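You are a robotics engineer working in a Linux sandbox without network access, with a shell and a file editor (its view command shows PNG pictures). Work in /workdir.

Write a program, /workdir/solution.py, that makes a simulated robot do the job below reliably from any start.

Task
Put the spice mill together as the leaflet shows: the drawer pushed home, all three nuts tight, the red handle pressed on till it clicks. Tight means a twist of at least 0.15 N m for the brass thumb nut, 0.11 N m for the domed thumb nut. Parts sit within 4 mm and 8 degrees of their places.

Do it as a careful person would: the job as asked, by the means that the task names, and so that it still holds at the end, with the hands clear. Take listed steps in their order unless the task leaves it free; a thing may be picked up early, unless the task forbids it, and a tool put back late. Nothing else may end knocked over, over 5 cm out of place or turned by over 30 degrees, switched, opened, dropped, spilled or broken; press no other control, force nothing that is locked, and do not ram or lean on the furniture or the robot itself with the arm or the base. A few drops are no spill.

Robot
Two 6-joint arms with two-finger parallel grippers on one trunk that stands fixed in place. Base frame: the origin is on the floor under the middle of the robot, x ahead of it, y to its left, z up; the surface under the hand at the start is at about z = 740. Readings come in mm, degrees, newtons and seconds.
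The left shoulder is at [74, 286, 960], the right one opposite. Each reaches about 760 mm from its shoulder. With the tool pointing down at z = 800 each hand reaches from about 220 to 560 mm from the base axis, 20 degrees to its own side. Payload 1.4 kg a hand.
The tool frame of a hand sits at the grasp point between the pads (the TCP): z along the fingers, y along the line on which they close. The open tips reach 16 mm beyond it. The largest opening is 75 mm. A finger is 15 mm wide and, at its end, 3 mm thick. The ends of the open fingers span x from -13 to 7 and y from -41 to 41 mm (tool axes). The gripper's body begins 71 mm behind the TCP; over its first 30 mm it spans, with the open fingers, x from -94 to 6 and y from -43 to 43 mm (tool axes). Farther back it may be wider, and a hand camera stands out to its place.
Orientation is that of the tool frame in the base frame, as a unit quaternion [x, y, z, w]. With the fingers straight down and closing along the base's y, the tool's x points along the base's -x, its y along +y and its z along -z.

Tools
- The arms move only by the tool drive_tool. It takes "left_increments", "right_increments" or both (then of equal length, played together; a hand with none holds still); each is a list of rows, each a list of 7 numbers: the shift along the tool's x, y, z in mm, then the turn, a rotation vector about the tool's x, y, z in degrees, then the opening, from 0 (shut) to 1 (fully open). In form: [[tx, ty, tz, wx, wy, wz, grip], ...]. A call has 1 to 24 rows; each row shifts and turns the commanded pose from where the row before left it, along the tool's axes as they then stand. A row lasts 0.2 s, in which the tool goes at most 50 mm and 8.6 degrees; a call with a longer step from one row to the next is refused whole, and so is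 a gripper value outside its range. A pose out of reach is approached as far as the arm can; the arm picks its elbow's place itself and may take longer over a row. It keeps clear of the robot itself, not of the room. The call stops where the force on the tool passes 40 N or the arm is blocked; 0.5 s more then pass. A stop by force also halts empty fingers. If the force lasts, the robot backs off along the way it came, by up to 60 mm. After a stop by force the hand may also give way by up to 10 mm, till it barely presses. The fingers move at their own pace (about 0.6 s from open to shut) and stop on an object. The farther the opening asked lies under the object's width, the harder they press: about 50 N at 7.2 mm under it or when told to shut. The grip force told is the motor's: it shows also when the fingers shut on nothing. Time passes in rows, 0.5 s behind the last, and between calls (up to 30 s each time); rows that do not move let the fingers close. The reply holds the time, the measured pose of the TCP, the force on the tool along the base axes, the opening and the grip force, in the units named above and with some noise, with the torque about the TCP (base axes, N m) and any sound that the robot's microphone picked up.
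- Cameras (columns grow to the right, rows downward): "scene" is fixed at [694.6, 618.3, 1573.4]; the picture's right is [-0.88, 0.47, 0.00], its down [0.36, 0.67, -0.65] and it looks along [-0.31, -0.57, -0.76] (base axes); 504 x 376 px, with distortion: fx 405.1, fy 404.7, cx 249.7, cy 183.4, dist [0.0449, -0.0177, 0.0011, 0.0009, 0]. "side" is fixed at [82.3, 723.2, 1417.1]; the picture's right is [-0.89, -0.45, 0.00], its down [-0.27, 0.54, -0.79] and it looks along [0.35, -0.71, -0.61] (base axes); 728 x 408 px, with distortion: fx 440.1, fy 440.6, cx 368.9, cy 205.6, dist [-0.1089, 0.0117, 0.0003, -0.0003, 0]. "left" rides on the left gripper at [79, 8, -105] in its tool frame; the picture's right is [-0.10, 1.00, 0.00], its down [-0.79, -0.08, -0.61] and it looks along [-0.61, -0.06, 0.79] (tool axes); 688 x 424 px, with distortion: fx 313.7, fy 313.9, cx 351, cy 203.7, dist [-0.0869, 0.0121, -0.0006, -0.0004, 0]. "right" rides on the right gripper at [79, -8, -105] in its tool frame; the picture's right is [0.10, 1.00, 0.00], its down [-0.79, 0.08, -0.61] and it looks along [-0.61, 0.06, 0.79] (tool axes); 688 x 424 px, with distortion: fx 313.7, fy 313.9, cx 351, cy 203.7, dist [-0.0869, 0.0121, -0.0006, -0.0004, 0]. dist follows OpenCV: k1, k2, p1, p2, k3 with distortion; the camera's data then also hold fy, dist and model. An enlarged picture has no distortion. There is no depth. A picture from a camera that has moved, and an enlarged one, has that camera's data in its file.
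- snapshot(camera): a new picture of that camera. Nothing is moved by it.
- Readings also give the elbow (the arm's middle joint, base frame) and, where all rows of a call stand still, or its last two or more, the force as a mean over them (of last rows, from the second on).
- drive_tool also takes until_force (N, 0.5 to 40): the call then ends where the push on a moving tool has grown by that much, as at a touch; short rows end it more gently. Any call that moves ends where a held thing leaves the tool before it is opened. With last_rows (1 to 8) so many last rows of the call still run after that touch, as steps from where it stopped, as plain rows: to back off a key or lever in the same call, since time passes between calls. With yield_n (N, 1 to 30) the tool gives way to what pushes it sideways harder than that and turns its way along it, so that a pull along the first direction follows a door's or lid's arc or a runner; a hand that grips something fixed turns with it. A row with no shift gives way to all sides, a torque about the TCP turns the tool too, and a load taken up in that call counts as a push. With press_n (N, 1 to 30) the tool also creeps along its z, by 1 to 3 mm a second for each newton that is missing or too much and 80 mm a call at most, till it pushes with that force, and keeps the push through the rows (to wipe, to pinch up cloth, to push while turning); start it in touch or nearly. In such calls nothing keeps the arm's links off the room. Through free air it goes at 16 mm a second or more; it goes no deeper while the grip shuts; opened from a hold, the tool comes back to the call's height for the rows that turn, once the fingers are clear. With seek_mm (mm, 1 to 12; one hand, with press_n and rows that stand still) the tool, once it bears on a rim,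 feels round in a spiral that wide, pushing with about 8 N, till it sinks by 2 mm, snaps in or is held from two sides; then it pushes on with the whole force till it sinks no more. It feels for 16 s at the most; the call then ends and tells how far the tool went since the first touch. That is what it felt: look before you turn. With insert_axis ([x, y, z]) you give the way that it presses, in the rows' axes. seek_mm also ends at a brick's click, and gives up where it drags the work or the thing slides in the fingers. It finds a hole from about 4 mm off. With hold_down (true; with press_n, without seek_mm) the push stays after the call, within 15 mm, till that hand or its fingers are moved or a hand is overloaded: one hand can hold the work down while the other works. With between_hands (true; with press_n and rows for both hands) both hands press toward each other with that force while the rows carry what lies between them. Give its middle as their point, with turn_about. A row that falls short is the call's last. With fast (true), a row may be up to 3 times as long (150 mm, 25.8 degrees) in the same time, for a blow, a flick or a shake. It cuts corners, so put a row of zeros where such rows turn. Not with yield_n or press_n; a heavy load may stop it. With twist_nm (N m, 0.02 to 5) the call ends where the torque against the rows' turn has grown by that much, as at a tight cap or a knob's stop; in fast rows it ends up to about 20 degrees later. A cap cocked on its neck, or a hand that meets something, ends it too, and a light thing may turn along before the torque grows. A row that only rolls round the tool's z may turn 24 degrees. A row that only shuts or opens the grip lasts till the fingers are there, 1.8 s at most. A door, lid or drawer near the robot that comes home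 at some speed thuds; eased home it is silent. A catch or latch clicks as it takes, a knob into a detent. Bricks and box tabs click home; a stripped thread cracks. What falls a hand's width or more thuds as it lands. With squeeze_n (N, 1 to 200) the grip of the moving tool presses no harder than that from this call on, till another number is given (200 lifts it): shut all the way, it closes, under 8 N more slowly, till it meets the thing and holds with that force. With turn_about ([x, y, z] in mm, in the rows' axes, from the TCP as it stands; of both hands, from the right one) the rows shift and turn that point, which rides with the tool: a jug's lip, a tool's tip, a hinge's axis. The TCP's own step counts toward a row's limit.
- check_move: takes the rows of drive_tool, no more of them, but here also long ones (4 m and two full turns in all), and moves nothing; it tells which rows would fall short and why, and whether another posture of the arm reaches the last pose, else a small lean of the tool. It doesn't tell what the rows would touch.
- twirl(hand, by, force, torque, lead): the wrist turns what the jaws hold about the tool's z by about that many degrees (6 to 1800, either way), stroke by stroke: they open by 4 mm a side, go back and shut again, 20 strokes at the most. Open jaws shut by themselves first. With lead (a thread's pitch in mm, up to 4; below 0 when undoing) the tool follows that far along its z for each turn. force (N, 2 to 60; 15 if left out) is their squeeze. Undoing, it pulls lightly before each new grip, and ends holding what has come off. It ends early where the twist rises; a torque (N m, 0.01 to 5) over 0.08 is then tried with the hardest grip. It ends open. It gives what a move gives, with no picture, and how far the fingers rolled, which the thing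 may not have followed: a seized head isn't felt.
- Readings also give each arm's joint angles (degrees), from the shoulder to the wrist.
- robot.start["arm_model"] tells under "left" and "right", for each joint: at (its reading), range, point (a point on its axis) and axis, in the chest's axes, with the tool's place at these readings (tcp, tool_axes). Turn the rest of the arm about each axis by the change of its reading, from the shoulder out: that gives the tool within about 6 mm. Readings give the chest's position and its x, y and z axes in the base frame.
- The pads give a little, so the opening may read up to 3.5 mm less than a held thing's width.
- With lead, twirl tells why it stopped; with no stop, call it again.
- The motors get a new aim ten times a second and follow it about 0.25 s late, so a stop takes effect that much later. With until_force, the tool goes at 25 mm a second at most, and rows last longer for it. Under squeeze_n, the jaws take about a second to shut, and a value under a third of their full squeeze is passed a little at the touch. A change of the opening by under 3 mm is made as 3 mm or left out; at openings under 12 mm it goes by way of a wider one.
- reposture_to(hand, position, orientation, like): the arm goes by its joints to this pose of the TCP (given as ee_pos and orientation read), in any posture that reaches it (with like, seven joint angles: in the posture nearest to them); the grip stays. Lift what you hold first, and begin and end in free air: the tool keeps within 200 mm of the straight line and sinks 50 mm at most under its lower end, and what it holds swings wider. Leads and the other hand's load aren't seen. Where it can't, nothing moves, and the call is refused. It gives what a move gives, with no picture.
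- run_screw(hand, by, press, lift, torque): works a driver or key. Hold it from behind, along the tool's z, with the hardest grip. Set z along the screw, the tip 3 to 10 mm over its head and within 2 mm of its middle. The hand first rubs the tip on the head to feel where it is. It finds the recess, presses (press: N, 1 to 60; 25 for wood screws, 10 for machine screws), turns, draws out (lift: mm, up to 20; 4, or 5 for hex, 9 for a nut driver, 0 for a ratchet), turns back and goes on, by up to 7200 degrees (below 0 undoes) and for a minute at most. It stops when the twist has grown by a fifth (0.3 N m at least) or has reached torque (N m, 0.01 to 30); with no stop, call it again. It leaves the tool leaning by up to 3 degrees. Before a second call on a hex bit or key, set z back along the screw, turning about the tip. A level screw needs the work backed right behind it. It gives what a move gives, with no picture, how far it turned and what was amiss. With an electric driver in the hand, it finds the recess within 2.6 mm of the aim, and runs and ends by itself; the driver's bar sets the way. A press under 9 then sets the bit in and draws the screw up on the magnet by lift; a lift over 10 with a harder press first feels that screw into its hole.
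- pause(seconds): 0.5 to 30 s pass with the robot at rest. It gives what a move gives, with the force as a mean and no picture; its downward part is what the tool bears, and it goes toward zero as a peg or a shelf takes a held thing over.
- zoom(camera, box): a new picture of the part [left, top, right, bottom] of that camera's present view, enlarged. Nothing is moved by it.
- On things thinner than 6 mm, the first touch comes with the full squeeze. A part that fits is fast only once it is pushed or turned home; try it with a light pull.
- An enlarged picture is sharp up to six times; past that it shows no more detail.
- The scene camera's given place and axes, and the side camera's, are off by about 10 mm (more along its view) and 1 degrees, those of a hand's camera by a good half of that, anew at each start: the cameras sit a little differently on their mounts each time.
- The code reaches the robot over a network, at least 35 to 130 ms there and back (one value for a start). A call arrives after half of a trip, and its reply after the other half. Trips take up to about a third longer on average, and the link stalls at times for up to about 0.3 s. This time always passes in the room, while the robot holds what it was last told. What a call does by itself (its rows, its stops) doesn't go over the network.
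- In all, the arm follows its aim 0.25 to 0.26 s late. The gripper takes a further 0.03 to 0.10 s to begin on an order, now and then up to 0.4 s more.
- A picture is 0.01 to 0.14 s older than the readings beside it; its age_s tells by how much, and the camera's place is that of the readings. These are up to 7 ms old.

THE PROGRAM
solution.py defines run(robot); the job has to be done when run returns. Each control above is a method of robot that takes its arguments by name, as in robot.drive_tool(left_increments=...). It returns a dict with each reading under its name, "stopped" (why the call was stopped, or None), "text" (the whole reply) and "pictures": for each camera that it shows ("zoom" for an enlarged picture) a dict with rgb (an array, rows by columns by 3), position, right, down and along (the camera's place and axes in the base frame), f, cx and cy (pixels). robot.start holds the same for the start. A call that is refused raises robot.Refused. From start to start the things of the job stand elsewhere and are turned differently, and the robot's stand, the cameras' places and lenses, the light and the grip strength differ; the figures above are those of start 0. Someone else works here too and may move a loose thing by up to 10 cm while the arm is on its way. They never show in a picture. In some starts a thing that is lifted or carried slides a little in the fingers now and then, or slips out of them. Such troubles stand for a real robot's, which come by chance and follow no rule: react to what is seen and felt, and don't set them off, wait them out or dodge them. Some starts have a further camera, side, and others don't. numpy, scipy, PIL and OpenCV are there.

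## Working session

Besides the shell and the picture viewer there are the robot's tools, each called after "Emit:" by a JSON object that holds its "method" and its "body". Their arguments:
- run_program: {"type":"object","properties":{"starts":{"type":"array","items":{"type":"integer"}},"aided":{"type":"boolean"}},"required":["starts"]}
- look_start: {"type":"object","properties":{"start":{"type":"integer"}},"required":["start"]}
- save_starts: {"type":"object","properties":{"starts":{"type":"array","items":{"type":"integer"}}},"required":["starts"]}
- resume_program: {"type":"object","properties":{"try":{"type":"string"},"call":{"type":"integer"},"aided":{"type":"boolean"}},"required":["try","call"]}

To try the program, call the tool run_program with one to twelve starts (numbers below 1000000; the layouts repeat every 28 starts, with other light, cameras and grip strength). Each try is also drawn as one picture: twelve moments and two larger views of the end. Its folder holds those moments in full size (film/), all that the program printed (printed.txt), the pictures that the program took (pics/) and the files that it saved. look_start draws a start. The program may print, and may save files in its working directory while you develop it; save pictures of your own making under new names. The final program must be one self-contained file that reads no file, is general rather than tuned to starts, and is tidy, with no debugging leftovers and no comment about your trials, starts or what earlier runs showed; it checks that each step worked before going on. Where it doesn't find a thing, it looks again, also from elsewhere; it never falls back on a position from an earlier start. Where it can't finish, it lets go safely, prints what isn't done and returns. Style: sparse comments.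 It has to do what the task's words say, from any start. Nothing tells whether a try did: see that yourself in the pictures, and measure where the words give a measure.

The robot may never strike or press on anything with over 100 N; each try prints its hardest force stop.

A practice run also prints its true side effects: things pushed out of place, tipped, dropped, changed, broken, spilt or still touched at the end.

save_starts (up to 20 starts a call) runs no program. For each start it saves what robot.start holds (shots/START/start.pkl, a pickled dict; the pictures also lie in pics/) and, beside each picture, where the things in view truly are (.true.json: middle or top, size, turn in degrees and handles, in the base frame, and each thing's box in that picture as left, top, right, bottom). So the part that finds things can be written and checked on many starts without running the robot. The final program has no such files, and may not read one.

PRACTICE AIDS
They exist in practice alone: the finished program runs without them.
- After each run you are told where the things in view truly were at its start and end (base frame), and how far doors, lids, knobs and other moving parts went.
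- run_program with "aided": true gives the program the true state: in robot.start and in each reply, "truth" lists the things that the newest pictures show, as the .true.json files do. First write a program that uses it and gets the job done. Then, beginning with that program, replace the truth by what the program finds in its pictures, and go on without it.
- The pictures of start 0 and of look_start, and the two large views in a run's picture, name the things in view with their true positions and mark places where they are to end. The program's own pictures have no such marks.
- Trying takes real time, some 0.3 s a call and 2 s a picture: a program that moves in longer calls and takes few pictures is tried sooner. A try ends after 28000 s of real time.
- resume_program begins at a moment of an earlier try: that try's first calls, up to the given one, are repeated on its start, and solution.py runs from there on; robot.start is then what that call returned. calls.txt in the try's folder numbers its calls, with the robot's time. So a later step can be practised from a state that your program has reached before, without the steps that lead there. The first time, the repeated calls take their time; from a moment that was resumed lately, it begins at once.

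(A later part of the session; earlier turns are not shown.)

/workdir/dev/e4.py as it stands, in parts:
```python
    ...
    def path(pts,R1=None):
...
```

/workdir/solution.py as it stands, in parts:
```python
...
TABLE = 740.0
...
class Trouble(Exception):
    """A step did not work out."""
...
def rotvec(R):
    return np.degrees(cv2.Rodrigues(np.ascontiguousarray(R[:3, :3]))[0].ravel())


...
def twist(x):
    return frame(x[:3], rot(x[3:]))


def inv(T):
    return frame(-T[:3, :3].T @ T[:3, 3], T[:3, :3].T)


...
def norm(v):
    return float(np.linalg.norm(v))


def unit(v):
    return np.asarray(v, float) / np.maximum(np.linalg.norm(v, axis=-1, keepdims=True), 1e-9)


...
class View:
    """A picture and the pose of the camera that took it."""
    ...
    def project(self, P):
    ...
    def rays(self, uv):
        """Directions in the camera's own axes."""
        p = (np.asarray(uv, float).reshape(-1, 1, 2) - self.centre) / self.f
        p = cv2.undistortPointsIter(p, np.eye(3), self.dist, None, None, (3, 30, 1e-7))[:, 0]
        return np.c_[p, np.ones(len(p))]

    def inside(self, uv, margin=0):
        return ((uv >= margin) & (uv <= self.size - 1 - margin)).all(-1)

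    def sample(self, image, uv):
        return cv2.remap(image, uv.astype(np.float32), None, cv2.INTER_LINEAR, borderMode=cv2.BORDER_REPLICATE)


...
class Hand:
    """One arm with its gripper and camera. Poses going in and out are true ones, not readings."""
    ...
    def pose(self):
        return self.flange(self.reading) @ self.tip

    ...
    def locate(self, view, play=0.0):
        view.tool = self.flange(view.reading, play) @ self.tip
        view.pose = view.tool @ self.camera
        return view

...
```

Emit:
{"method": "run_program", "body": {"starts": [0,1,3,4,6,7,8,10], "aided": true}}

```text
start 0: the program ran to its end; ended at 223 s after 133 calls; force stops 0; side effects: none; picture: runs/008_start0/film.png
truly, at the start (base frame, mm): wooden mill body middle [534.0, -60.0, 790.0], turned -90.0 degrees; mill drawer middle [483.0, -446.0, 771.0], turned -4.0 degrees; ring burr middle [319.0, 209.0, 759.0], turned 174.0 degrees; burr spindle middle [589.0, 130.0, 814.0], turned -90.0 degrees; iron hopper middle [471.0, 352.0, 775.0], turned 81.0 degrees; washer middle [379.0, 215.0, 759.0], turned -90.0 degrees; washer middle [379.0, 275.0, 759.0], turned -90.0 degrees; white spacer middle [306.0, -415.0, 746.0], turned -67.0 degrees; brass setting wheel middle [459.0, -250.0, 754.0], turned 72.0 degrees; iron crank middle [514.0, -307.0, 771.0], turned -90.0 degrees; brass thumb nut middle [317.0, -149.0, 750.0], turned 134.0 degrees; brass thumb nut middle [459.0, 41.0, 750.0], turned 18.0 degrees; domed thumb nut middle [441.0, -570.0, 751.0], turned -61.0 degrees; red crank handle middle [494.0, -174.0, 753.0], turned -166.0 degrees; green parts board middle [489.0, -355.0, 749.0], turned -90.0 degrees; cream parts board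 middle [489.0, 235.0, 760.0], turned -90.0 degrees
truly, at the end (base frame, mm): wooden mill body middle [534.0, -60.0, 790.0], turned -90.0 degrees; mill drawer middle [483.0, -446.0, 771.0], turned -4.0 degrees; ring burr middle [319.0, 209.0, 759.0], turned 174.0 degrees; burr spindle middle [589.0, 130.0, 814.0], turned -90.0 degrees; iron hopper middle [471.0, 352.0, 775.0], turned 81.0 degrees; washer middle [379.0, 215.0, 759.0], turned -90.0 degrees; washer middle [379.0, 275.0, 759.0], turned -90.0 degrees; white spacer middle [306.0, -415.0, 746.0], turned -67.0 degrees; brass setting wheel middle [459.0, -250.0, 754.0], turned 72.0 degrees; iron crank middle [514.0, -307.0, 771.0], turned -90.0 degrees; brass thumb nut middle [317.0, -149.0, 750.0], turned 134.0 degrees; brass thumb nut middle [459.0, 41.0, 750.0], turned 18.0 degrees; domed thumb nut middle [441.0, -570.0, 751.0], turned -61.0 degrees; red crank handle middle [494.0, -174.0, 753.0], turned -166.0 degrees; green parts board middle [489.0, -355.0, 749.0], turned -90.0 degrees; cream parts board middle [489.0, 235.0, 760.0], turned -90.0 degrees

start 1: the program ran to its end; ended at 205 s after 129 calls; force stops 0; side effects: none; picture: runs/008_start1/film.png
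truly, at the start (base frame, mm): wooden mill body middle [573.0, -106.0, 790.0], turned -94.0 degrees; mill drawer middle [420.0, -442.0, 771.0], turned -24.0 degrees; ring burr middle [512.0, 47.0, 764.0], turned -117.0 degrees; burr spindle middle [642.0, 88.0, 814.0], turned -89.0 degrees; iron hopper middle [554.0, 312.0, 775.0], turned 74.0 degrees; washer middle [431.0, 170.0, 759.0], turned -89.0 degrees; washer middle [430.0, 230.0, 759.0], turned -89.0 degrees; white spacer middle [629.0, -307.0, 756.0], turned -85.0 degrees; brass setting wheel middle [440.0, -185.0, 744.0], turned -118.0 degrees; iron crank middle [564.0, -357.0, 771.0], turned -90.0 degrees; brass thumb nut middle [596.0, 108.0, 760.0], turned -84.0 degrees; brass thumb nut middle [473.0, 128.0, 760.0], turned 96.0 degrees; domed thumb nut middle [376.0, -210.0, 751.0], turned 1.0 degrees; red crank handle middle [408.0, -327.0, 763.0], turned 44.0 degrees; green parts board middle [539.0, -405.0, 749.0], turned -90.0 degrees; cream parts board middle [541.0, 191.0, 760.0], turned -89.0 degrees
truly, at the end (base frame, mm): wooden mill body middle [573.0, -106.0, 790.0], turned -94.0 degrees; mill drawer middle [420.0, -442.0, 771.0], turned -24.0 degrees; ring burr middle [512.0, 47.0, 764.0], turned -117.0 degrees; burr spindle middle [642.0, 88.0, 814.0], turned -89.0 degrees; iron hopper middle [554.0, 312.0, 775.0], turned 74.0 degrees; washer middle [431.0, 170.0, 759.0], turned -89.0 degrees; washer middle [430.0, 230.0, 759.0], turned -89.0 degrees; white spacer middle [629.0, -307.0, 756.0], turned -85.0 degrees; brass setting wheel middle [440.0, -185.0, 744.0], turned -118.0 degrees; iron crank middle [564.0, -357.0, 771.0], turned -90.0 degrees; brass thumb nut middle [596.0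, 108.0, 760.0], turned -84.0 degrees; brass thumb nut middle [473.0, 128.0, 760.0], turned 96.0 degrees; domed thumb nut middle [376.0, -210.0, 751.0], turned 1.0 degrees; red crank handle middle [408.0, -327.0, 763.0], turned 44.0 degrees; green parts board middle [539.0, -405.0, 749.0], turned -90.0 degrees; leaflet middle [839.0, -93.0, 873.0], turned -93.0 degrees

start 3: the program ran to its end; ended at 232 s after 134 calls; force stops 0; side effects: none; picture: runs/008_start3/film.png
truly, at the start (base frame, mm): wooden mill body middle [484.0, -110.0, 790.0], turned -90.0 degrees; mill drawer middle [319.0, -308.0, 771.0], turned 171.0 degrees; ring burr middle [416.0, 18.0, 759.0], turned -74.0 degrees; burr spindle middle [539.0, 80.0, 814.0], turned -90.0 degrees; iron hopper middle [574.0, 237.0, 775.0], turned 35.0 degrees; washer middle [329.0, 165.0, 759.0], turned -90.0 degrees; washer middle [329.0, 225.0, 759.0], turned -90.0 degrees; white spacer middle [333.0, -150.0, 746.0], turned -54.0 degrees; brass setting wheel middle [440.0, -618.0, 744.0], turned -27.0 degrees; iron crank middle [466.0, -341.0, 771.0], turned -91.0 degrees; brass thumb nut middle [341.0, -43.0, 750.0], turned 28.0 degrees; brass thumb nut middle [410.0, 143.0, 760.0], turned 104.0 degrees; domed thumb nut middle [559.0, -377.0, 761.0], turned -23.0 degrees; red crank handle middle [515.0, -401.0, 763.0], turned 92.0 degrees; green parts board middle [440.0, -388.0, 749.0], turned -91.0 degrees; cream parts board middle [439.0, 185.0, 760.0], turned -90.0 degrees
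truly, at the end (base frame, mm): wooden mill body middle [484.0, -110.0, 790.0], turned -90.0 degrees; mill drawer middle [319.0, -308.0, 771.0], turned 171.0 degrees; ring burr middle [463.0, -2.0, 754.0], turned -127.0 degrees; burr spindle middle [539.0, 80.0, 814.0], turned -90.0 degrees; iron hopper middle [574.0, 237.0, 775.0], turned 35.0 degrees; washer middle [329.0, 165.0, 759.0], turned -90.0 degrees; washer middle [329.0, 225.0, 759.0], turned -90.0 degrees; white spacer middle [333.0, -150.0, 746.0], turned -54.0 degrees; brass setting wheel middle [440.0, -618.0, 744.0], turned -27.0 degrees; iron crank middle [466.0, -341.0, 771.0], turned -91.0 degrees; brass thumb nut middle [341.0, -43.0, 750.0], turned 28.0 degrees; brass thumb nut middle [410.0, 143.0, 760.0], turned 104.0 degrees; domed thumb nut middle [559.0, -377.0, 761.0], turned -23.0 degrees; red crank handle middle [515.0, -401.0, 763.0], turned 92.0 degrees; green parts board middle [440.0, -388.0, 749.0], turned -91.0 degrees; cream parts board middle [439.0, 185.0, 760.0], turned -90.0 degrees

start 4: the program ran to its end; ended at 249 s after 139 calls; force stops 0; side effects: none; picture: runs/008_start4/film.png
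truly, at the start (base frame, mm): wooden mill body middle [440.0, -21.0, 790.0], turned -106.0 degrees; mill drawer middle [308.0, -341.0, 771.0], turned 80.0 degrees; ring burr middle [299.0, -21.0, 754.0], turned 39.0 degrees; burr spindle middle [485.0, 180.0, 814.0], turned -92.0 degrees; iron hopper middle [428.0, 392.0, 775.0], turned -76.0 degrees; washer middle [278.0, 271.0, 759.0], turned -92.0 degrees; washer middle [279.0, 331.0, 759.0], turned -92.0 degrees; white spacer middle [298.0, -241.0, 756.0], turned -147.0 degrees; brass setting wheel middle [346.0, -471.0, 749.0], turned -96.0 degrees; iron crank middle [414.0, -257.0, 771.0], turned -90.0 degrees; brass thumb nut middle [227.0, -16.0, 750.0], turned 104.0 degrees; brass thumb nut middle [326.0, 287.0, 760.0], turned -102.0 degrees; domed thumb nut middle [458.0, -185.0, 761.0], turned 152.0 degrees; red crank handle middle [315.0, -103.0, 753.0], turned 106.0 degrees; cream parts board middle [388.0, 288.0, 760.0], turned -92.0 degrees; green parts board middle [389.0, -305.0, 749.0], turned -90.0 degrees
truly, at the end (base frame, mm): wooden mill body middle [440.0, -21.0, 790.0], turned -106.0 degrees; mill drawer middle [308.0, -341.0, 771.0], turned 80.0 degrees; ring burr middle [299.0, -21.0, 754.0], turned 39.0 degrees; burr spindle middle [485.0, 180.0, 814.0], turned -92.0 degrees; iron hopper middle [428.0, 392.0, 775.0], turned -76.0 degrees; washer middle [278.0, 271.0, 759.0], turned -92.0 degrees; washer middle [279.0, 331.0, 759.0], turned -92.0 degrees; white spacer middle [298.0, -241.0, 756.0], turned -147.0 degrees; brass setting wheel middle [346.0, -471.0, 749.0], turned -96.0 degrees; iron crank middle [414.0, -257.0, 771.0], turned -90.0 degrees; brass thumb nut middle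 [227.0, -16.0, 750.0], turned 104.0 degrees; brass thumb nut middle [326.0, 287.0, 760.0], turned -102.0 degrees; domed thumb nut middle [458.0, -185.0, 761.0], turned 152.0 degrees; red crank handle middle [315.0, -103.0, 753.0], turned 106.0 degrees; green parts board middle [389.0, -305.0, 749.0], turned -90.0 degrees; cream parts board middle [388.0, 288.0, 760.0], turned -92.0 degrees

start 6: the program ran to its end; ended at 225 s after 136 calls; force stops 0; side effects: none; picture: runs/008_start6/film.png
truly, at the start (base frame, mm): wooden mill body middle [452.0, -216.0, 790.0], turned -62.0 degrees; mill drawer middle [370.0, -646.0, 771.0], turned 8.0 degrees; ring burr middle [265.0, 78.0, 754.0], turned -158.0 degrees; burr spindle middle [539.0, -20.0, 814.0], turned -90.0 degrees; iron hopper middle [555.0, 115.0, 775.0], turned -61.0 degrees; washer middle [329.0, 65.0, 759.0], turned -90.0 degrees; washer middle [329.0, 125.0, 759.0], turned -90.0 degrees; white spacer middle [543.0, -536.0, 756.0], turned 54.0 degrees; brass setting wheel middle [272.0, -594.0, 744.0], turned 156.0 degrees; iron crank middle [464.0, -457.0, 771.0], turned -90.0 degrees; brass thumb nut middle [437.0, 47.0, 760.0], turned 25.0 degrees; brass thumb nut middle [277.0, 159.0, 750.0], turned 13.0 degrees; domed thumb nut middle [305.0, -266.0, 751.0], turned 32.0 degrees; red crank handle middle [366.0, -428.0, 763.0], turned -86.0 degrees; cream parts board middle [439.0, 85.0, 760.0], turned -90.0 degrees; green parts board middle [439.0, -505.0, 749.0], turned -90.0 degrees
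truly, at the end (base frame, mm): wooden mill body middle [452.0, -216.0, 790.0], turned -62.0 degrees; mill drawer middle [370.0, -646.0, 771.0], turned 8.0 degrees; ring burr middle [265.0, 78.0, 754.0], turned -158.0 degrees; burr spindle middle [539.0, -20.0, 814.0], turned -90.0 degrees; iron hopper middle [555.0, 115.0, 775.0], turned -61.0 degrees; washer middle [329.0, 65.0, 759.0], turned -90.0 degrees; washer middle [329.0, 125.0, 759.0], turned -90.0 degrees; white spacer middle [543.0, -536.0, 756.0], turned 54.0 degrees; brass setting wheel middle [272.0, -594.0, 744.0], turned 156.0 degrees; iron crank middle [464.0, -457.0, 771.0], turned -90.0 degrees; brass thumb nut middle [437.0, 47.0, 760.0], turned 25.0 degrees; brass thumb nut middle [277.0, 159.0, 750.0], turned 13.0 degrees; domed thumb nut middle [305.0, -266.0, 751.0], turned 32.0 degrees; red crank handle middle [366.0, -428.0, 763.0], turned -86.0 degrees; green parts board middle [439.0, -505.0, 749.0], turned -90.0 degrees; cream parts board middle [439.0, 85.0, 760.0], turned -90.0 degrees

start 7: the program ran to its end; ended at 197 s after 122 calls; force stops 0; side effects: none; picture: runs/008_start7/film.png
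truly, at the start (base frame, mm): wooden mill body middle [596.0, -133.0, 790.0], turned -91.0 degrees; mill drawer middle [449.0, -529.0, 771.0], turned -46.0 degrees; ring burr middle [510.0, 309.0, 764.0], turned -25.0 degrees; burr spindle middle [642.0, 73.0, 814.0], turned -90.0 degrees; iron hopper middle [677.0, 255.0, 775.0], turned -74.0 degrees; washer middle [432.0, 160.0, 759.0], turned -90.0 degrees; washer middle [432.0, 220.0, 759.0], turned -90.0 degrees; white spacer middle [610.0, -416.0, 756.0], turned 80.0 degrees; brass setting wheel middle [456.0, -405.0, 754.0], turned -121.0 degrees; iron crank middle [555.0, -349.0, 771.0], turned -94.0 degrees; brass thumb nut middle [659.0, -8.0, 750.0], turned -49.0 degrees; brass thumb nut middle [427.0, -166.0, 750.0], turned -5.0 degrees; domed thumb nut middle [482.0, -97.0, 751.0], turned 103.0 degrees; red crank handle middle [505.0, -253.0, 763.0], turned 71.0 degrees; green parts board middle [527.0, -395.0, 749.0], turned -94.0 degrees; cream parts board middle [542.0, 179.0, 760.0], turned -90.0 degrees
truly, at the end (base frame, mm): wooden mill body middle [596.0, -133.0, 790.0], turned -91.0 degrees; mill drawer middle [449.0, -529.0, 771.0], turned -46.0 degrees; ring burr middle [510.0, 309.0, 764.0], turned -25.0 degrees; burr spindle middle [642.0, 73.0, 814.0], turned -90.0 degrees; iron hopper middle [677.0, 255.0, 775.0], turned -74.0 degrees; washer middle [432.0, 160.0, 759.0], turned -90.0 degrees; washer middle [432.0, 220.0, 759.0], turned -90.0 degrees; white spacer middle [610.0, -416.0, 756.0], turned 80.0 degrees; brass setting wheel middle [456.0, -405.0, 754.0], turned -121.0 degrees; iron crank middle [555.0, -349.0, 771.0], turned -94.0 degrees; brass thumb nut middle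 [659.0, -8.0, 750.0], turned -49.0 degrees; brass thumb nut middle [427.0, -166.0, 750.0], turned -5.0 degrees; domed thumb nut middle [482.0, -97.0, 751.0], turned 103.0 degrees; red crank handle middle [505.0, -253.0, 763.0], turned 71.0 degrees; green parts board middle [527.0, -395.0, 749.0], turned -94.0 degrees; napkin middle [726.0, -670.0, 763.0], its own corners [[733.0, -685.0, 741.0], [789.0, -751.0, 745.0], [802.0, -679.0, 771.0], [607.0, -583.0, 743.0]], 23% lying open

start 8: the program ran to its end; ended at 233 s after 138 calls; force stops 0; side effects: none; picture: runs/008_start8/film.png
truly, at the start (base frame, mm): wooden mill body middle [423.0, -34.0, 790.0], turned -89.0 degrees; mill drawer middle [251.0, -484.0, 771.0], turned 89.0 degrees; ring burr middle [388.0, 98.0, 764.0], turned -104.0 degrees; burr spindle middle [497.0, 137.0, 814.0], turned -89.0 degrees; iron hopper middle [408.0, 364.0, 775.0], turned 168.0 degrees; washer middle [285.0, 219.0, 759.0], turned -89.0 degrees; washer middle [284.0, 279.0, 759.0], turned -89.0 degrees; white spacer middle [294.0, -165.0, 746.0], turned 98.0 degrees; brass setting wheel middle [213.0, -167.0, 744.0], turned 144.0 degrees; iron crank middle [414.0, -307.0, 771.0], turned -90.0 degrees; brass thumb nut middle [258.0, -77.0, 750.0], turned 84.0 degrees; brass thumb nut middle [534.0, 206.0, 760.0], turned 146.0 degrees; domed thumb nut middle [475.0, -247.0, 761.0], turned -28.0 degrees; red crank handle middle [428.0, -188.0, 753.0], turned 171.0 degrees; cream parts board middle [395.0, 240.0, 760.0], turned -89.0 degrees; green parts board middle [389.0, -355.0, 749.0], turned -90.0 degrees
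truly, at the end (base frame, mm): wooden mill body middle [423.0, -34.0, 790.0], turned -89.0 degrees; mill drawer middle [251.0, -484.0, 771.0], turned 89.0 degrees; ring burr middle [388.0, 98.0, 764.0], turned -104.0 degrees; burr spindle middle [497.0, 137.0, 814.0], turned -89.0 degrees; iron hopper middle [408.0, 364.0, 775.0], turned 168.0 degrees; washer middle [285.0, 219.0, 759.0], turned -89.0 degrees; washer middle [284.0, 279.0, 759.0], turned -89.0 degrees; white spacer middle [294.0, -165.0, 746.0], turned 98.0 degrees; brass setting wheel middle [213.0, -167.0, 744.0], turned 144.0 degrees; iron crank middle [414.0, -307.0, 771.0], turned -90.0 degrees; brass thumb nut middle [318.0, -144.0, 750.0], turned 86.0 degrees; brass thumb nut middle [534.0, 206.0, 760.0], turned 146.0 degrees; domed thumb nut middle [475.0, -247.0, 761.0], turned -28.0 degrees; red crank handle middle [428.0, -188.0, 753.0], turned 171.0 degrees; green parts board middle [389.0, -355.0, 749.0], turned -90.0 degrees; cream parts board middle [395.0, 240.0, 760.0], turned -89.0 degrees

start 10: the program ran to its end; ended at 207 s after 126 calls; force stops 0; side effects: none; picture: runs/008_start10/film.png
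truly, at the start (base frame, mm): wooden mill body middle [538.0, -240.0, 790.0], turned -83.0 degrees; mill drawer middle [397.0, -622.0, 771.0], turned -21.0 degrees; ring burr middle [434.0, 215.0, 764.0], turned -2.0 degrees; burr spindle middle [589.0, -20.0, 814.0], turned -90.0 degrees; iron hopper middle [534.0, 120.0, 775.0], turned 0.0 degrees; washer middle [379.0, 65.0, 759.0], turned -90.0 degrees; washer middle [379.0, 125.0, 759.0], turned -90.0 degrees; white spacer middle [647.0, -443.0, 746.0], turned -76.0 degrees; brass setting wheel middle [433.0, -422.0, 754.0], turned -90.0 degrees; iron crank middle [492.0, -453.0, 771.0], turned -87.0 degrees; brass thumb nut middle [310.0, -172.0, 750.0], turned -19.0 degrees; brass thumb nut middle [421.0, -148.0, 750.0], turned -133.0 degrees; domed thumb nut middle [371.0, -368.0, 761.0], turned -87.0 degrees; red crank handle middle [556.0, -625.0, 763.0], turned -8.0 degrees; green parts board middle [470.0, -502.0, 749.0], turned -87.0 degrees; cream parts board middle [489.0, 85.0, 760.0], turned -90.0 degrees
truly, at the end (base frame, mm): wooden mill body middle [538.0, -240.0, 790.0], turned -83.0 degrees; mill drawer middle [397.0, -622.0, 771.0], turned -21.0 degrees; ring burr middle [434.0, 215.0, 764.0], turned -2.0 degrees; burr spindle middle [589.0, -20.0, 814.0], turned -90.0 degrees; iron hopper middle [534.0, 120.0, 775.0], turned 0.0 degrees; washer middle [379.0, 65.0, 759.0], turned -90.0 degrees; washer middle [379.0, 125.0, 759.0], turned -90.0 degrees; white spacer middle [647.0, -443.0, 746.0], turned -76.0 degrees; brass setting wheel middle [433.0, -422.0, 754.0], turned -90.0 degrees; iron crank middle [492.0, -453.0, 771.0], turned -87.0 degrees; brass thumb nut middle [310.0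, -172.0, 750.0], turned -19.0 degrees; brass thumb nut middle [421.0, -148.0, 750.0], turned -133.0 degrees; domed thumb nut middle [371.0, -368.0, 761.0], turned -87.0 degrees; red crank handle middle [556.0, -625.0, 763.0], turned -8.0 degrees; green parts board middle [470.0, -502.0, 749.0], turned -87.0 degrees; leaflet middle [794.0, -222.0, 873.0], turned -82.0 degrees
```

```bash
cd /workdir; ls runs; cat runs/008_start7/out.txt | head -70 | cut -c1-60 | paste - - -; ls runs/008_start7/pics | head -20
```

```text
002_start0
003_start0
004_start0
005_start0
005_start12
005_start4
006_start12
007_start0
008_start0
008_start1
008_start10
008_start3
008_start4
008_start6
008_start7
008_start8
[3 4s] survey right 0 None 20.23	[5 7s] survey right 1 None 7.39	[7 11s] survey right 2 None 16.06
[9 13s] survey right 3 None 19.48	[11 14s] fingers right 75.0	[13 16s] fingers right 30.0
[15 17s] fingers right 0.0	[18 20s] survey right 4 None 34.43	[20 23s] survey right 5 None 18.62
[22 29s] survey right 6 None 29.86	[24 31s] survey right 7 None 11.77	[26 34s] survey right 8 None 23.62
[28 36s] survey right 9 None 14.97	[31 41s] survey left 0 None 23.76	[33 43s] survey left 1 None 16.83
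[35 47s] survey left 2 None 17.06	[37 49s] survey left 3 None 19.48	[39 50s] fingers left 75.0
[41 52s] fingers left 29.5	[43 53s] fingers left 0.0	[46 57s] survey left 4 None 34.42
[48 59s] survey left 5 None 18.61	[50 65s] survey left 6 None 29.85	[52 67s] survey left 7 None 11.73
[54 70s] survey left 8 None 23.61	[56 72s] survey left 9 None 14.94	[58 75s] close iron hopper left None
[60 77s] close iron hopper left None	[62 80s] close washer left None	[64 83s] close washer left None
[66 88s] close washer left None	[68 92s] close ring burr left None	[70 96s] close ring burr left None
[72 102s] close ring burr left None	[74 106s] close burr spindle left None	[76 108s] close burr spindle left None
[79 115s] close brass thumb nut right None	[81 118s] close wooden mill body right None	[83 120s] close wooden mill body right None
[85 123s] close wooden mill body right None	[87 125s] close red crank handle right None	[89 129s] close red crank handle right None
[91 134s] close red crank handle right None	[93 138s] close brass setting wheel right None	[95 141s] close brass setting wheel right None
[97 147s] close brass setting wheel right None	[99 152s] close iron crank right None	[101 157s] close iron crank right None
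[103 161s] close iron crank right None	[105 164s] close mill drawer right None	[107 168s] close mill drawer right None
[109 173s] close mill drawer right None	[112 180s] close domed thumb nut right None	[114 185s] close domed thumb nut right None
[116 188s] close domed thumb nut right None	[118 191s] close white spacer right None	[120 194s] close white spacer right None
[122 197s] close white spacer right None		
000_left.json
000_left.png
000_right.json
000_right.png
000_scene.json
000_scene.png
000_side.json
000_side.png
003_right.json
003_right.png
006_right.json
006_right.png
008_right.json
008_right.png
011_right.json
011_right.png
013_zoom.json
013_zoom.png
015_zoom.json
015_zoom.png
```

```bash
cd /workdir
cat > src/b_calib.py <<'E'


# ---------------------------------------------------------------- self-calibration

def table_features(view):
    """Features of the picture as it would look from straight above: table places, rays and descriptors."""
    scale, reach = 0.9, 400
    ticks = np.arange(-reach, reach, scale)
    corner = view.pose[:2, 3] + 120 * unit(view.pose[:2, 2]) - reach
    x, y = np.meshgrid(ticks + reach + corner[0], ticks + reach + corner[1])
    uv = view.project(np.dstack([x, y, np.full_like(x, TABLE)]))
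    clear = view.sample(clear_of_gripper(view, 16), uv) * view.inside(uv)
    clear = cv2.erode(clear, np.ones((11, 11))) * (np.hypot(x - view.pose[0, 3], y - view.pose[1, 3]) < 460)
    grey = view.sample(np.log(cv2.cvtColor(view.rgb, cv2.COLOR_RGB2GRAY).astype(np.float32) + 10), uv)
    grey = cv2.GaussianBlur(grey, (0, 0), 1) - cv2.GaussianBlur(grey, (0, 0), 9)
    grey = (128 + 100 * np.tanh(grey / 0.06)).astype(np.uint8)
    sift = cv2.SIFT_create(2500, contrastThreshold=0.02)
    points = [cv2.KeyPoint(*at, size, 0, 0, octave) for at, (size, octave) in
              {k.pt: (k.size, k.octave) for k in sift.detect(grey, clear)}.items()]
    points, descriptors = sift.compute(grey, points)
    xy = np.array([k.pt for k in points]) * scale + corner
    return xy, view.rays(view.project(np.c_[xy, np.full(len(xy), TABLE)])), descriptors


def match_views(views):
    """Pairs of rays that meet on the table: (first view, second view, first ray, second ray)."""
    features = [table_features(v) for v in views]
    random, found = np.random.default_rng(0), []
    for i, j in itertools.combinations(range(len(views)), 2):
        (xa, ra, da), (xb, rb, db) = features[i], features[j]
        near = np.hypot(*(xa.T[:, :, None] - xb.T[:, None]).astype(np.float32)) < (50 if views[i].hand is views[j].hand else 80)
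        unlike = np.where(near, (da * da).sum(1)[:, None] + (db * db).sum(1) - 2 * da @ db.T, np.inf)
        best = np.argpartition(unlike, 1, axis=1)[:, :2]
        first, second = np.take_along_axis(unlike, best, 1).T
        a = np.flatnonzero((first < 0.56 * second) & np.isfinite(second))
        if len(a) < 15:
            continue
        agree = cv2.findHomography(xa[a], xb[best[a, 0]], cv2.RANSAC, 2.5)[1]
        if agree is not None and agree.sum() >= 15:
            a = random.permutation(a[agree.ravel() > 0])[:50]
            found.append((np.full(len(a), i), np.full(len(a), j), ra[a], rb[best[a, 0]]))
    if len(found) < len(views):
        raise Trouble('the table shows too little to calibrate the arms on')
    return [np.concatenate(column) for column in zip(*found)]


def transfer_error(A, B, a, b, height):
    """How far each ray of A, followed to the table, misses its ray in B (pixels), and the other way round."""
    def miss(A, B, a, b):
        ray = np.einsum('nij,nj->ni', A[:, :3, :3], a)
        spot = A[:, :3, 3] + ray * (height - A[:, 2, 3:]) / ray[:, 2:]
        seen = np.einsum('nji,nj->ni', B[:, :3, :3], spot - B[:, :3, 3])
        return (seen[:, :2] / seen[:, 2:] - b[:, :2]) * 314
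    return np.c_[miss(A, B, a, b), miss(B, A, b, a)]


def calibrate(hands, views):
    """Finds the joints' offsets and the cameras' mounts that make all views of the table agree."""
    first, second, a, b = match_views(views)
    count, own = len(views), 17
    spread = np.r_[np.tile([3, 1, 1, 1.5, 3, 0.01, 8, 8, 8, 1.5, 1.5, 3, 0.2, 0.2, 0.3, 1e-3, 1e-3], len(hands)),
                   np.tile([0.45, 0.3, 0.3, 0.3, 0.06, 0.06, 0.06], count)]
    extra = own * len(hands)

    def camera(x, k):
        hand = views[k].hand
        mine, each = x[own * hands.index(hand):][:own], x[extra + 7 * k:][:7]
        hand.offsets, hand.mount = mine[:6], twist(mine[6:12])
        hand.sag = np.r_[0, mine[12:15] + (0.1, 0.1, 0.45), 0, 0]
        return hand.locate(views[k], each[0]).pose @ twist(each[1:])

    x = np.zeros(len(spread))
    nudges = [twist(1e-3 * e) for e in np.eye(6)]
    for scale in (40, 20, 10, 6, 4, 3, 2, 1.5, 1.5, 1.5):
        poses = np.array([camera(x, k) for k in range(count)])
        chain = np.zeros((count, 6, len(x)))
        for k in range(count):
            start = own * hands.index(views[k].hand)
            for n in (*range(start, start + own), *range(extra + 7 * k, extra + 7 * k + 7)):
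                change = inv(poses[k]) @ camera(x + 1e-2 * (np.arange(len(x)) == n), k)
                chain[k, :, n] = np.r_[change[:3, 3], rotvec(change)] * 1e2
        A, B = poses[first], poses[second]
        error = transfer_error(A, B, a, b, TABLE)
        slopes = np.stack([transfer_error(A @ d, B, a, b, TABLE) for d in nudges] +
                          [transfer_error(A, B @ d, a, b, TABLE) for d in nudges], axis=2)
        slopes = (slopes - error[..., None]) * 1e3
        weight = 0.1 / (1 + (error ** 2).sum(1) / scale ** 2) ** 2
        index = np.c_[first[:, None] * 6 + np.arange(6), second[:, None] * 6 + np.arange(6)]
        H, g = np.zeros((6 * count, 6 * count)), np.zeros(6 * count)
        np.add.at(H, (index[:, :, None], index[:, None]), np.einsum('nki,nkj,n->nij', slopes, slopes, weight))
        np.add.at(g, index, np.einsum('nki,nk,n->ni', slopes, error, weight))
        chain = chain.reshape(6 * count, -1)
        x = x - np.linalg.solve(chain.T @ H @ chain + np.diag(spread ** -2.0), chain.T @ g + x / spread ** 2)
    for k, view in enumerate(views):
        view.pose = camera(x, k)
    good = np.linalg.norm(error, axis=1) < 2.5
    note('calib', good.mean(), good.sum(), x[:own], x[own:extra], np.bincount(np.r_[first[good], second[good]]), x[extra:].reshape(-1, 7).std(0))
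    if good.mean() < 0.4:
        raise Trouble('the views of the table do not agree')
E
cat > dev/off.py <<'E'
import pickle,glob,sys,os,time
from PIL import Image
def source(*names):
    return '\n'.join(open(f).read() for f in sorted(glob.glob('/workdir/src/*.py')) if not names or os.path.basename(f)[0] in names)
def load_calls(path):
    f=open(path+'/calls.pkl','rb');C=[]
    while True:
        try: C.append(pickle.load(f))
        except EOFError: break
    files=sorted((x for x in glob.glob(path+'/pics/*.png')),key=lambda x:int(os.path.basename(x).split('_')[0]))
    first=[x for x in files if os.path.basename(x).startswith('000_')];files=[x for x in files if x not in first]
    n=sum(len(r['pictures']) for _,_,r in C[1:]);files=files[len(files)-n:] if len(files)>n else files
    it=iter(files)
    for k,(name,args,r) in enumerate(C):
        for c,p in r['pictures'].items():
            p['file']=(path+f'/pics/000_{c}.png') if k==0 else next(it,None)
    return C
def with_rgb(r):
    import numpy as np
    r=dict(r);r['pictures']={c:dict(p,rgb=np.array(Image.open(p['file']).convert('RGB')) if os.path.exists(p['file']) else np.zeros((424,688,3),'uint8')) for c,p in r['pictures'].items()};return r
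class Fake:
    class Refused(Exception): pass
    def __init__(s,path):
        s.C=load_calls(path);s.start=with_rgb(s.C[0][2]);s.calls=0;s.now=0
    def __getattr__(s,name):
        def f(**k):
            s.calls+=1
            if s.calls>=len(s.C): raise SystemExit('end of record')
            n,a,r=s.C[s.calls]
            if n!=name: raise SystemExit(f'replay diverged at {s.calls}: {name} vs {n}')
            if 'refused' in r: raise s.Refused(r['refused'])
            s.now=r.get('time',s.now)
            return with_rgb(r)
        return f
E
cat > dev/t3.py <<'E'
from off import *
exec(source('a','b'))
np.set_printoptions(suppress=True,linewidth=190,precision=2)
def note(*a): print(*a,sep='\n  ')
def clear_of_gripper(view,m):
    fm=np.ones((424,688),np.uint8)
    cv2.fillPoly(fm,[np.array([[100,424],[110,310],[250,150],[300,150],[290,310],[400,310],[400,150],[450,150],[570,310],[580,424]])],0);return fm
def load(path):
    F=Fake(path);H={n:Hand(F,n) for n in ('left','right')};out=[]
    tags=[l.split() for l in open(path+'/out.txt')]
    tag={int(t[0][1:]):t[2:] for t in tags}
    tr=F.start['truth']
    for k,(name,a,r) in enumerate(F.C):
        if name=='drive_tool':
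            for h in H.values(): h.reply=r
        if name in('snapshot','zoom'):
            h=H[a['camera']];v=View(list(with_rgb(r)['pictures'].values())[0]);v.hand=h;v.width=h.width;v.reading=v.given@inv(h.nominal);h.locate(v)
            v.tag=' '.join(tag[k]);v.truth=r['truth'];out.append(v)
    return H,out
if __name__=='__main__':
  for p in sys.argv[1:]:
    H,V=load(p);t=time.time()
    S=[v for v in V if v.tag.startswith('survey')]
    calibrate(list(H.values()),S);print(p,time.time()-t)
    pickle.dump(({n:(h.offsets,h.sag,h.mount) for n,h in H.items()},[v.pose for v in S]),open(p+'/cal.pkl','wb'))
E
python3 dev/t3.py runs/008_start{0,1,3,4,6,7,8,10}
```

```text
calib
  0.8356164383561644
  2806
  [-1.41 -0.35  1.05 -2.75 -0.2  -0.   -9.15 -0.79 -9.93  0.2   1.66 -2.01  0.21 -0.11 -0.11  0.    0.  ]
  [ -0.56   0.31   0.48   0.81   2.53  -0.   -10.46   5.1  -14.99   0.05   3.23  -4.62   0.18  -0.07  -0.25   0.     0.  ]
  [ 86 119 161 319 450 217 244 350 357 442 168 204 219 364 504 130 106 369 350 453]
  [0.23 0.09 0.18 0.1  0.04 0.03 0.03]
runs/008_start0 24.91960835456848
calib
  0.8752694795195565
  2842
  [ -2.56  -0.01   0.16  -0.95  -2.47  -0.    -0.62   1.82 -15.63   0.37   0.3   -0.32   0.13  -0.01  -0.01   0.     0.  ]
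  [-1.9   0.02  0.92  3.1   0.03  0.   11.17  1.92 -8.37 -0.36 -2.18  2.47  0.24  0.03  0.15  0.    0.  ]
  [194 182 260 288 526 282 316 392 383 418 205 208 241  69 407 229  23 296 289 476]
  [0.15 0.07 0.15 0.06 0.04 0.03 0.03]
runs/008_start1 20.514259338378906
calib
  0.7242574257425742
  1463
  [-0.97 -0.59  0.67 -2.16 -1.12  0.    7.67 -5.48 -0.86 -0.64 -1.78  1.61  0.15  0.03  0.05  0.    0.  ]
  [ 0.12 -0.13  0.05 -0.95  1.4  -0.    0.51  4.1  -3.99 -0.96  0.66 -0.19 -0.01 -0.03 -0.16  0.    0.  ]
  [ 94 152  59 177 183  75  70  52 168 154 184 245 184 189 270 246  42  17 167 198]
  [0.15 0.06 0.14 0.05 0.03 0.02 0.02]
runs/008_start3 20.779682397842407
calib
  0.7878248487006052
  2213
  [ 0.1  -0.64  0.58 -0.07  1.29  0.    8.25 -1.23 -7.77 -0.61 -1.25  2.28  0.42  0.08  0.36  0.    0.  ]
  [ -0.01  -0.31   0.39   0.36   0.99   0.     4.12  -3.62 -10.68  -0.75  -0.35   1.08   0.27   0.07   0.33   0.     0.  ]
  [205 235 170 341 349 201  80 177 367 216 166 224 218 274 303 139  82 152 326 201]
  [0.26 0.06 0.21 0.08 0.05 0.02 0.03]
runs/008_start4 21.855428218841553
calib
  0.8072740907386576
  2153
  [-0.69  0.14  0.4  -0.18  1.45 -0.    1.   -4.61  8.9  -0.93  0.47 -0.65  0.2   0.07  0.11  0.    0.  ]
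  [-2.22  0.14  1.03  2.08 -1.52  0.    3.48 -1.51 -5.22 -0.7  -1.19  1.    0.23 -0.    0.02  0.    0.  ]
  [207  56 321 346 240 284 275 217 366 375 172  96 265 167 211 197  70  21 266 154]
  [0.17 0.05 0.17 0.08 0.04 0.02 0.02]
runs/008_start6 17.929023265838623
calib
  0.8595771536762385
  2724
  [-1.75 -0.47  0.51 -1.88 -0.31  0.    4.43 -2.93 -4.1  -0.32  0.18 -0.35  0.4   0.03  0.24  0.    0.  ]
  [-2.82 -0.19  0.75  1.8  -2.19  0.    5.91 -2.81  2.57  0.16 -1.62  2.03  0.29  0.05  0.16  0.    0.  ]
  [128 125 201 164 439 200 249 289 330 446 272 264 270 157 470 258  45 305 349 487]
  [0.12 0.06 0.13 0.06 0.03 0.02 0.03]
runs/008_start7 18.070175409317017
calib
  0.8462039752362333
  2597
  [ 0.33 -0.26  0.8   0.23 -0.1   0.   -4.7  -0.67  1.08 -0.06 -0.95  1.07  0.24  0.07  0.36  0.    0.  ]
  [ 0.66  0.03  0.27 -0.28  0.8  -0.   -5.62 -0.89 -1.25 -0.27  0.18 -0.91  0.18  0.01  0.02  0.    0.  ]
  [130 226 171 413 339 197 217 286 318 236 219 255 255 463 292 275  83 263 292 264]
  [0.2  0.06 0.18 0.09 0.04 0.02 0.04]
runs/008_start8 17.335741758346558
calib
  0.8932429037930169
  3556
  [-0.39 -0.11  0.33 -0.59  2.7  -0.   -6.69 -4.22  0.98 -0.06  2.17 -2.69  0.45  0.14  0.37  0.    0.  ]
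  [-0.96  0.08  0.58  1.96  1.46 -0.   -1.34  4.26  2.03 -0.24  0.99 -0.96  0.26  0.03  0.06  0.    0.  ]
  [381  50 392 385 413 418 400 246 413 509 268 161 389 364 395 370 280 197 358 723]
  [0.23 0.07 0.24 0.08 0.06 0.03 0.03]
runs/008_start10 19.81295919418335
```

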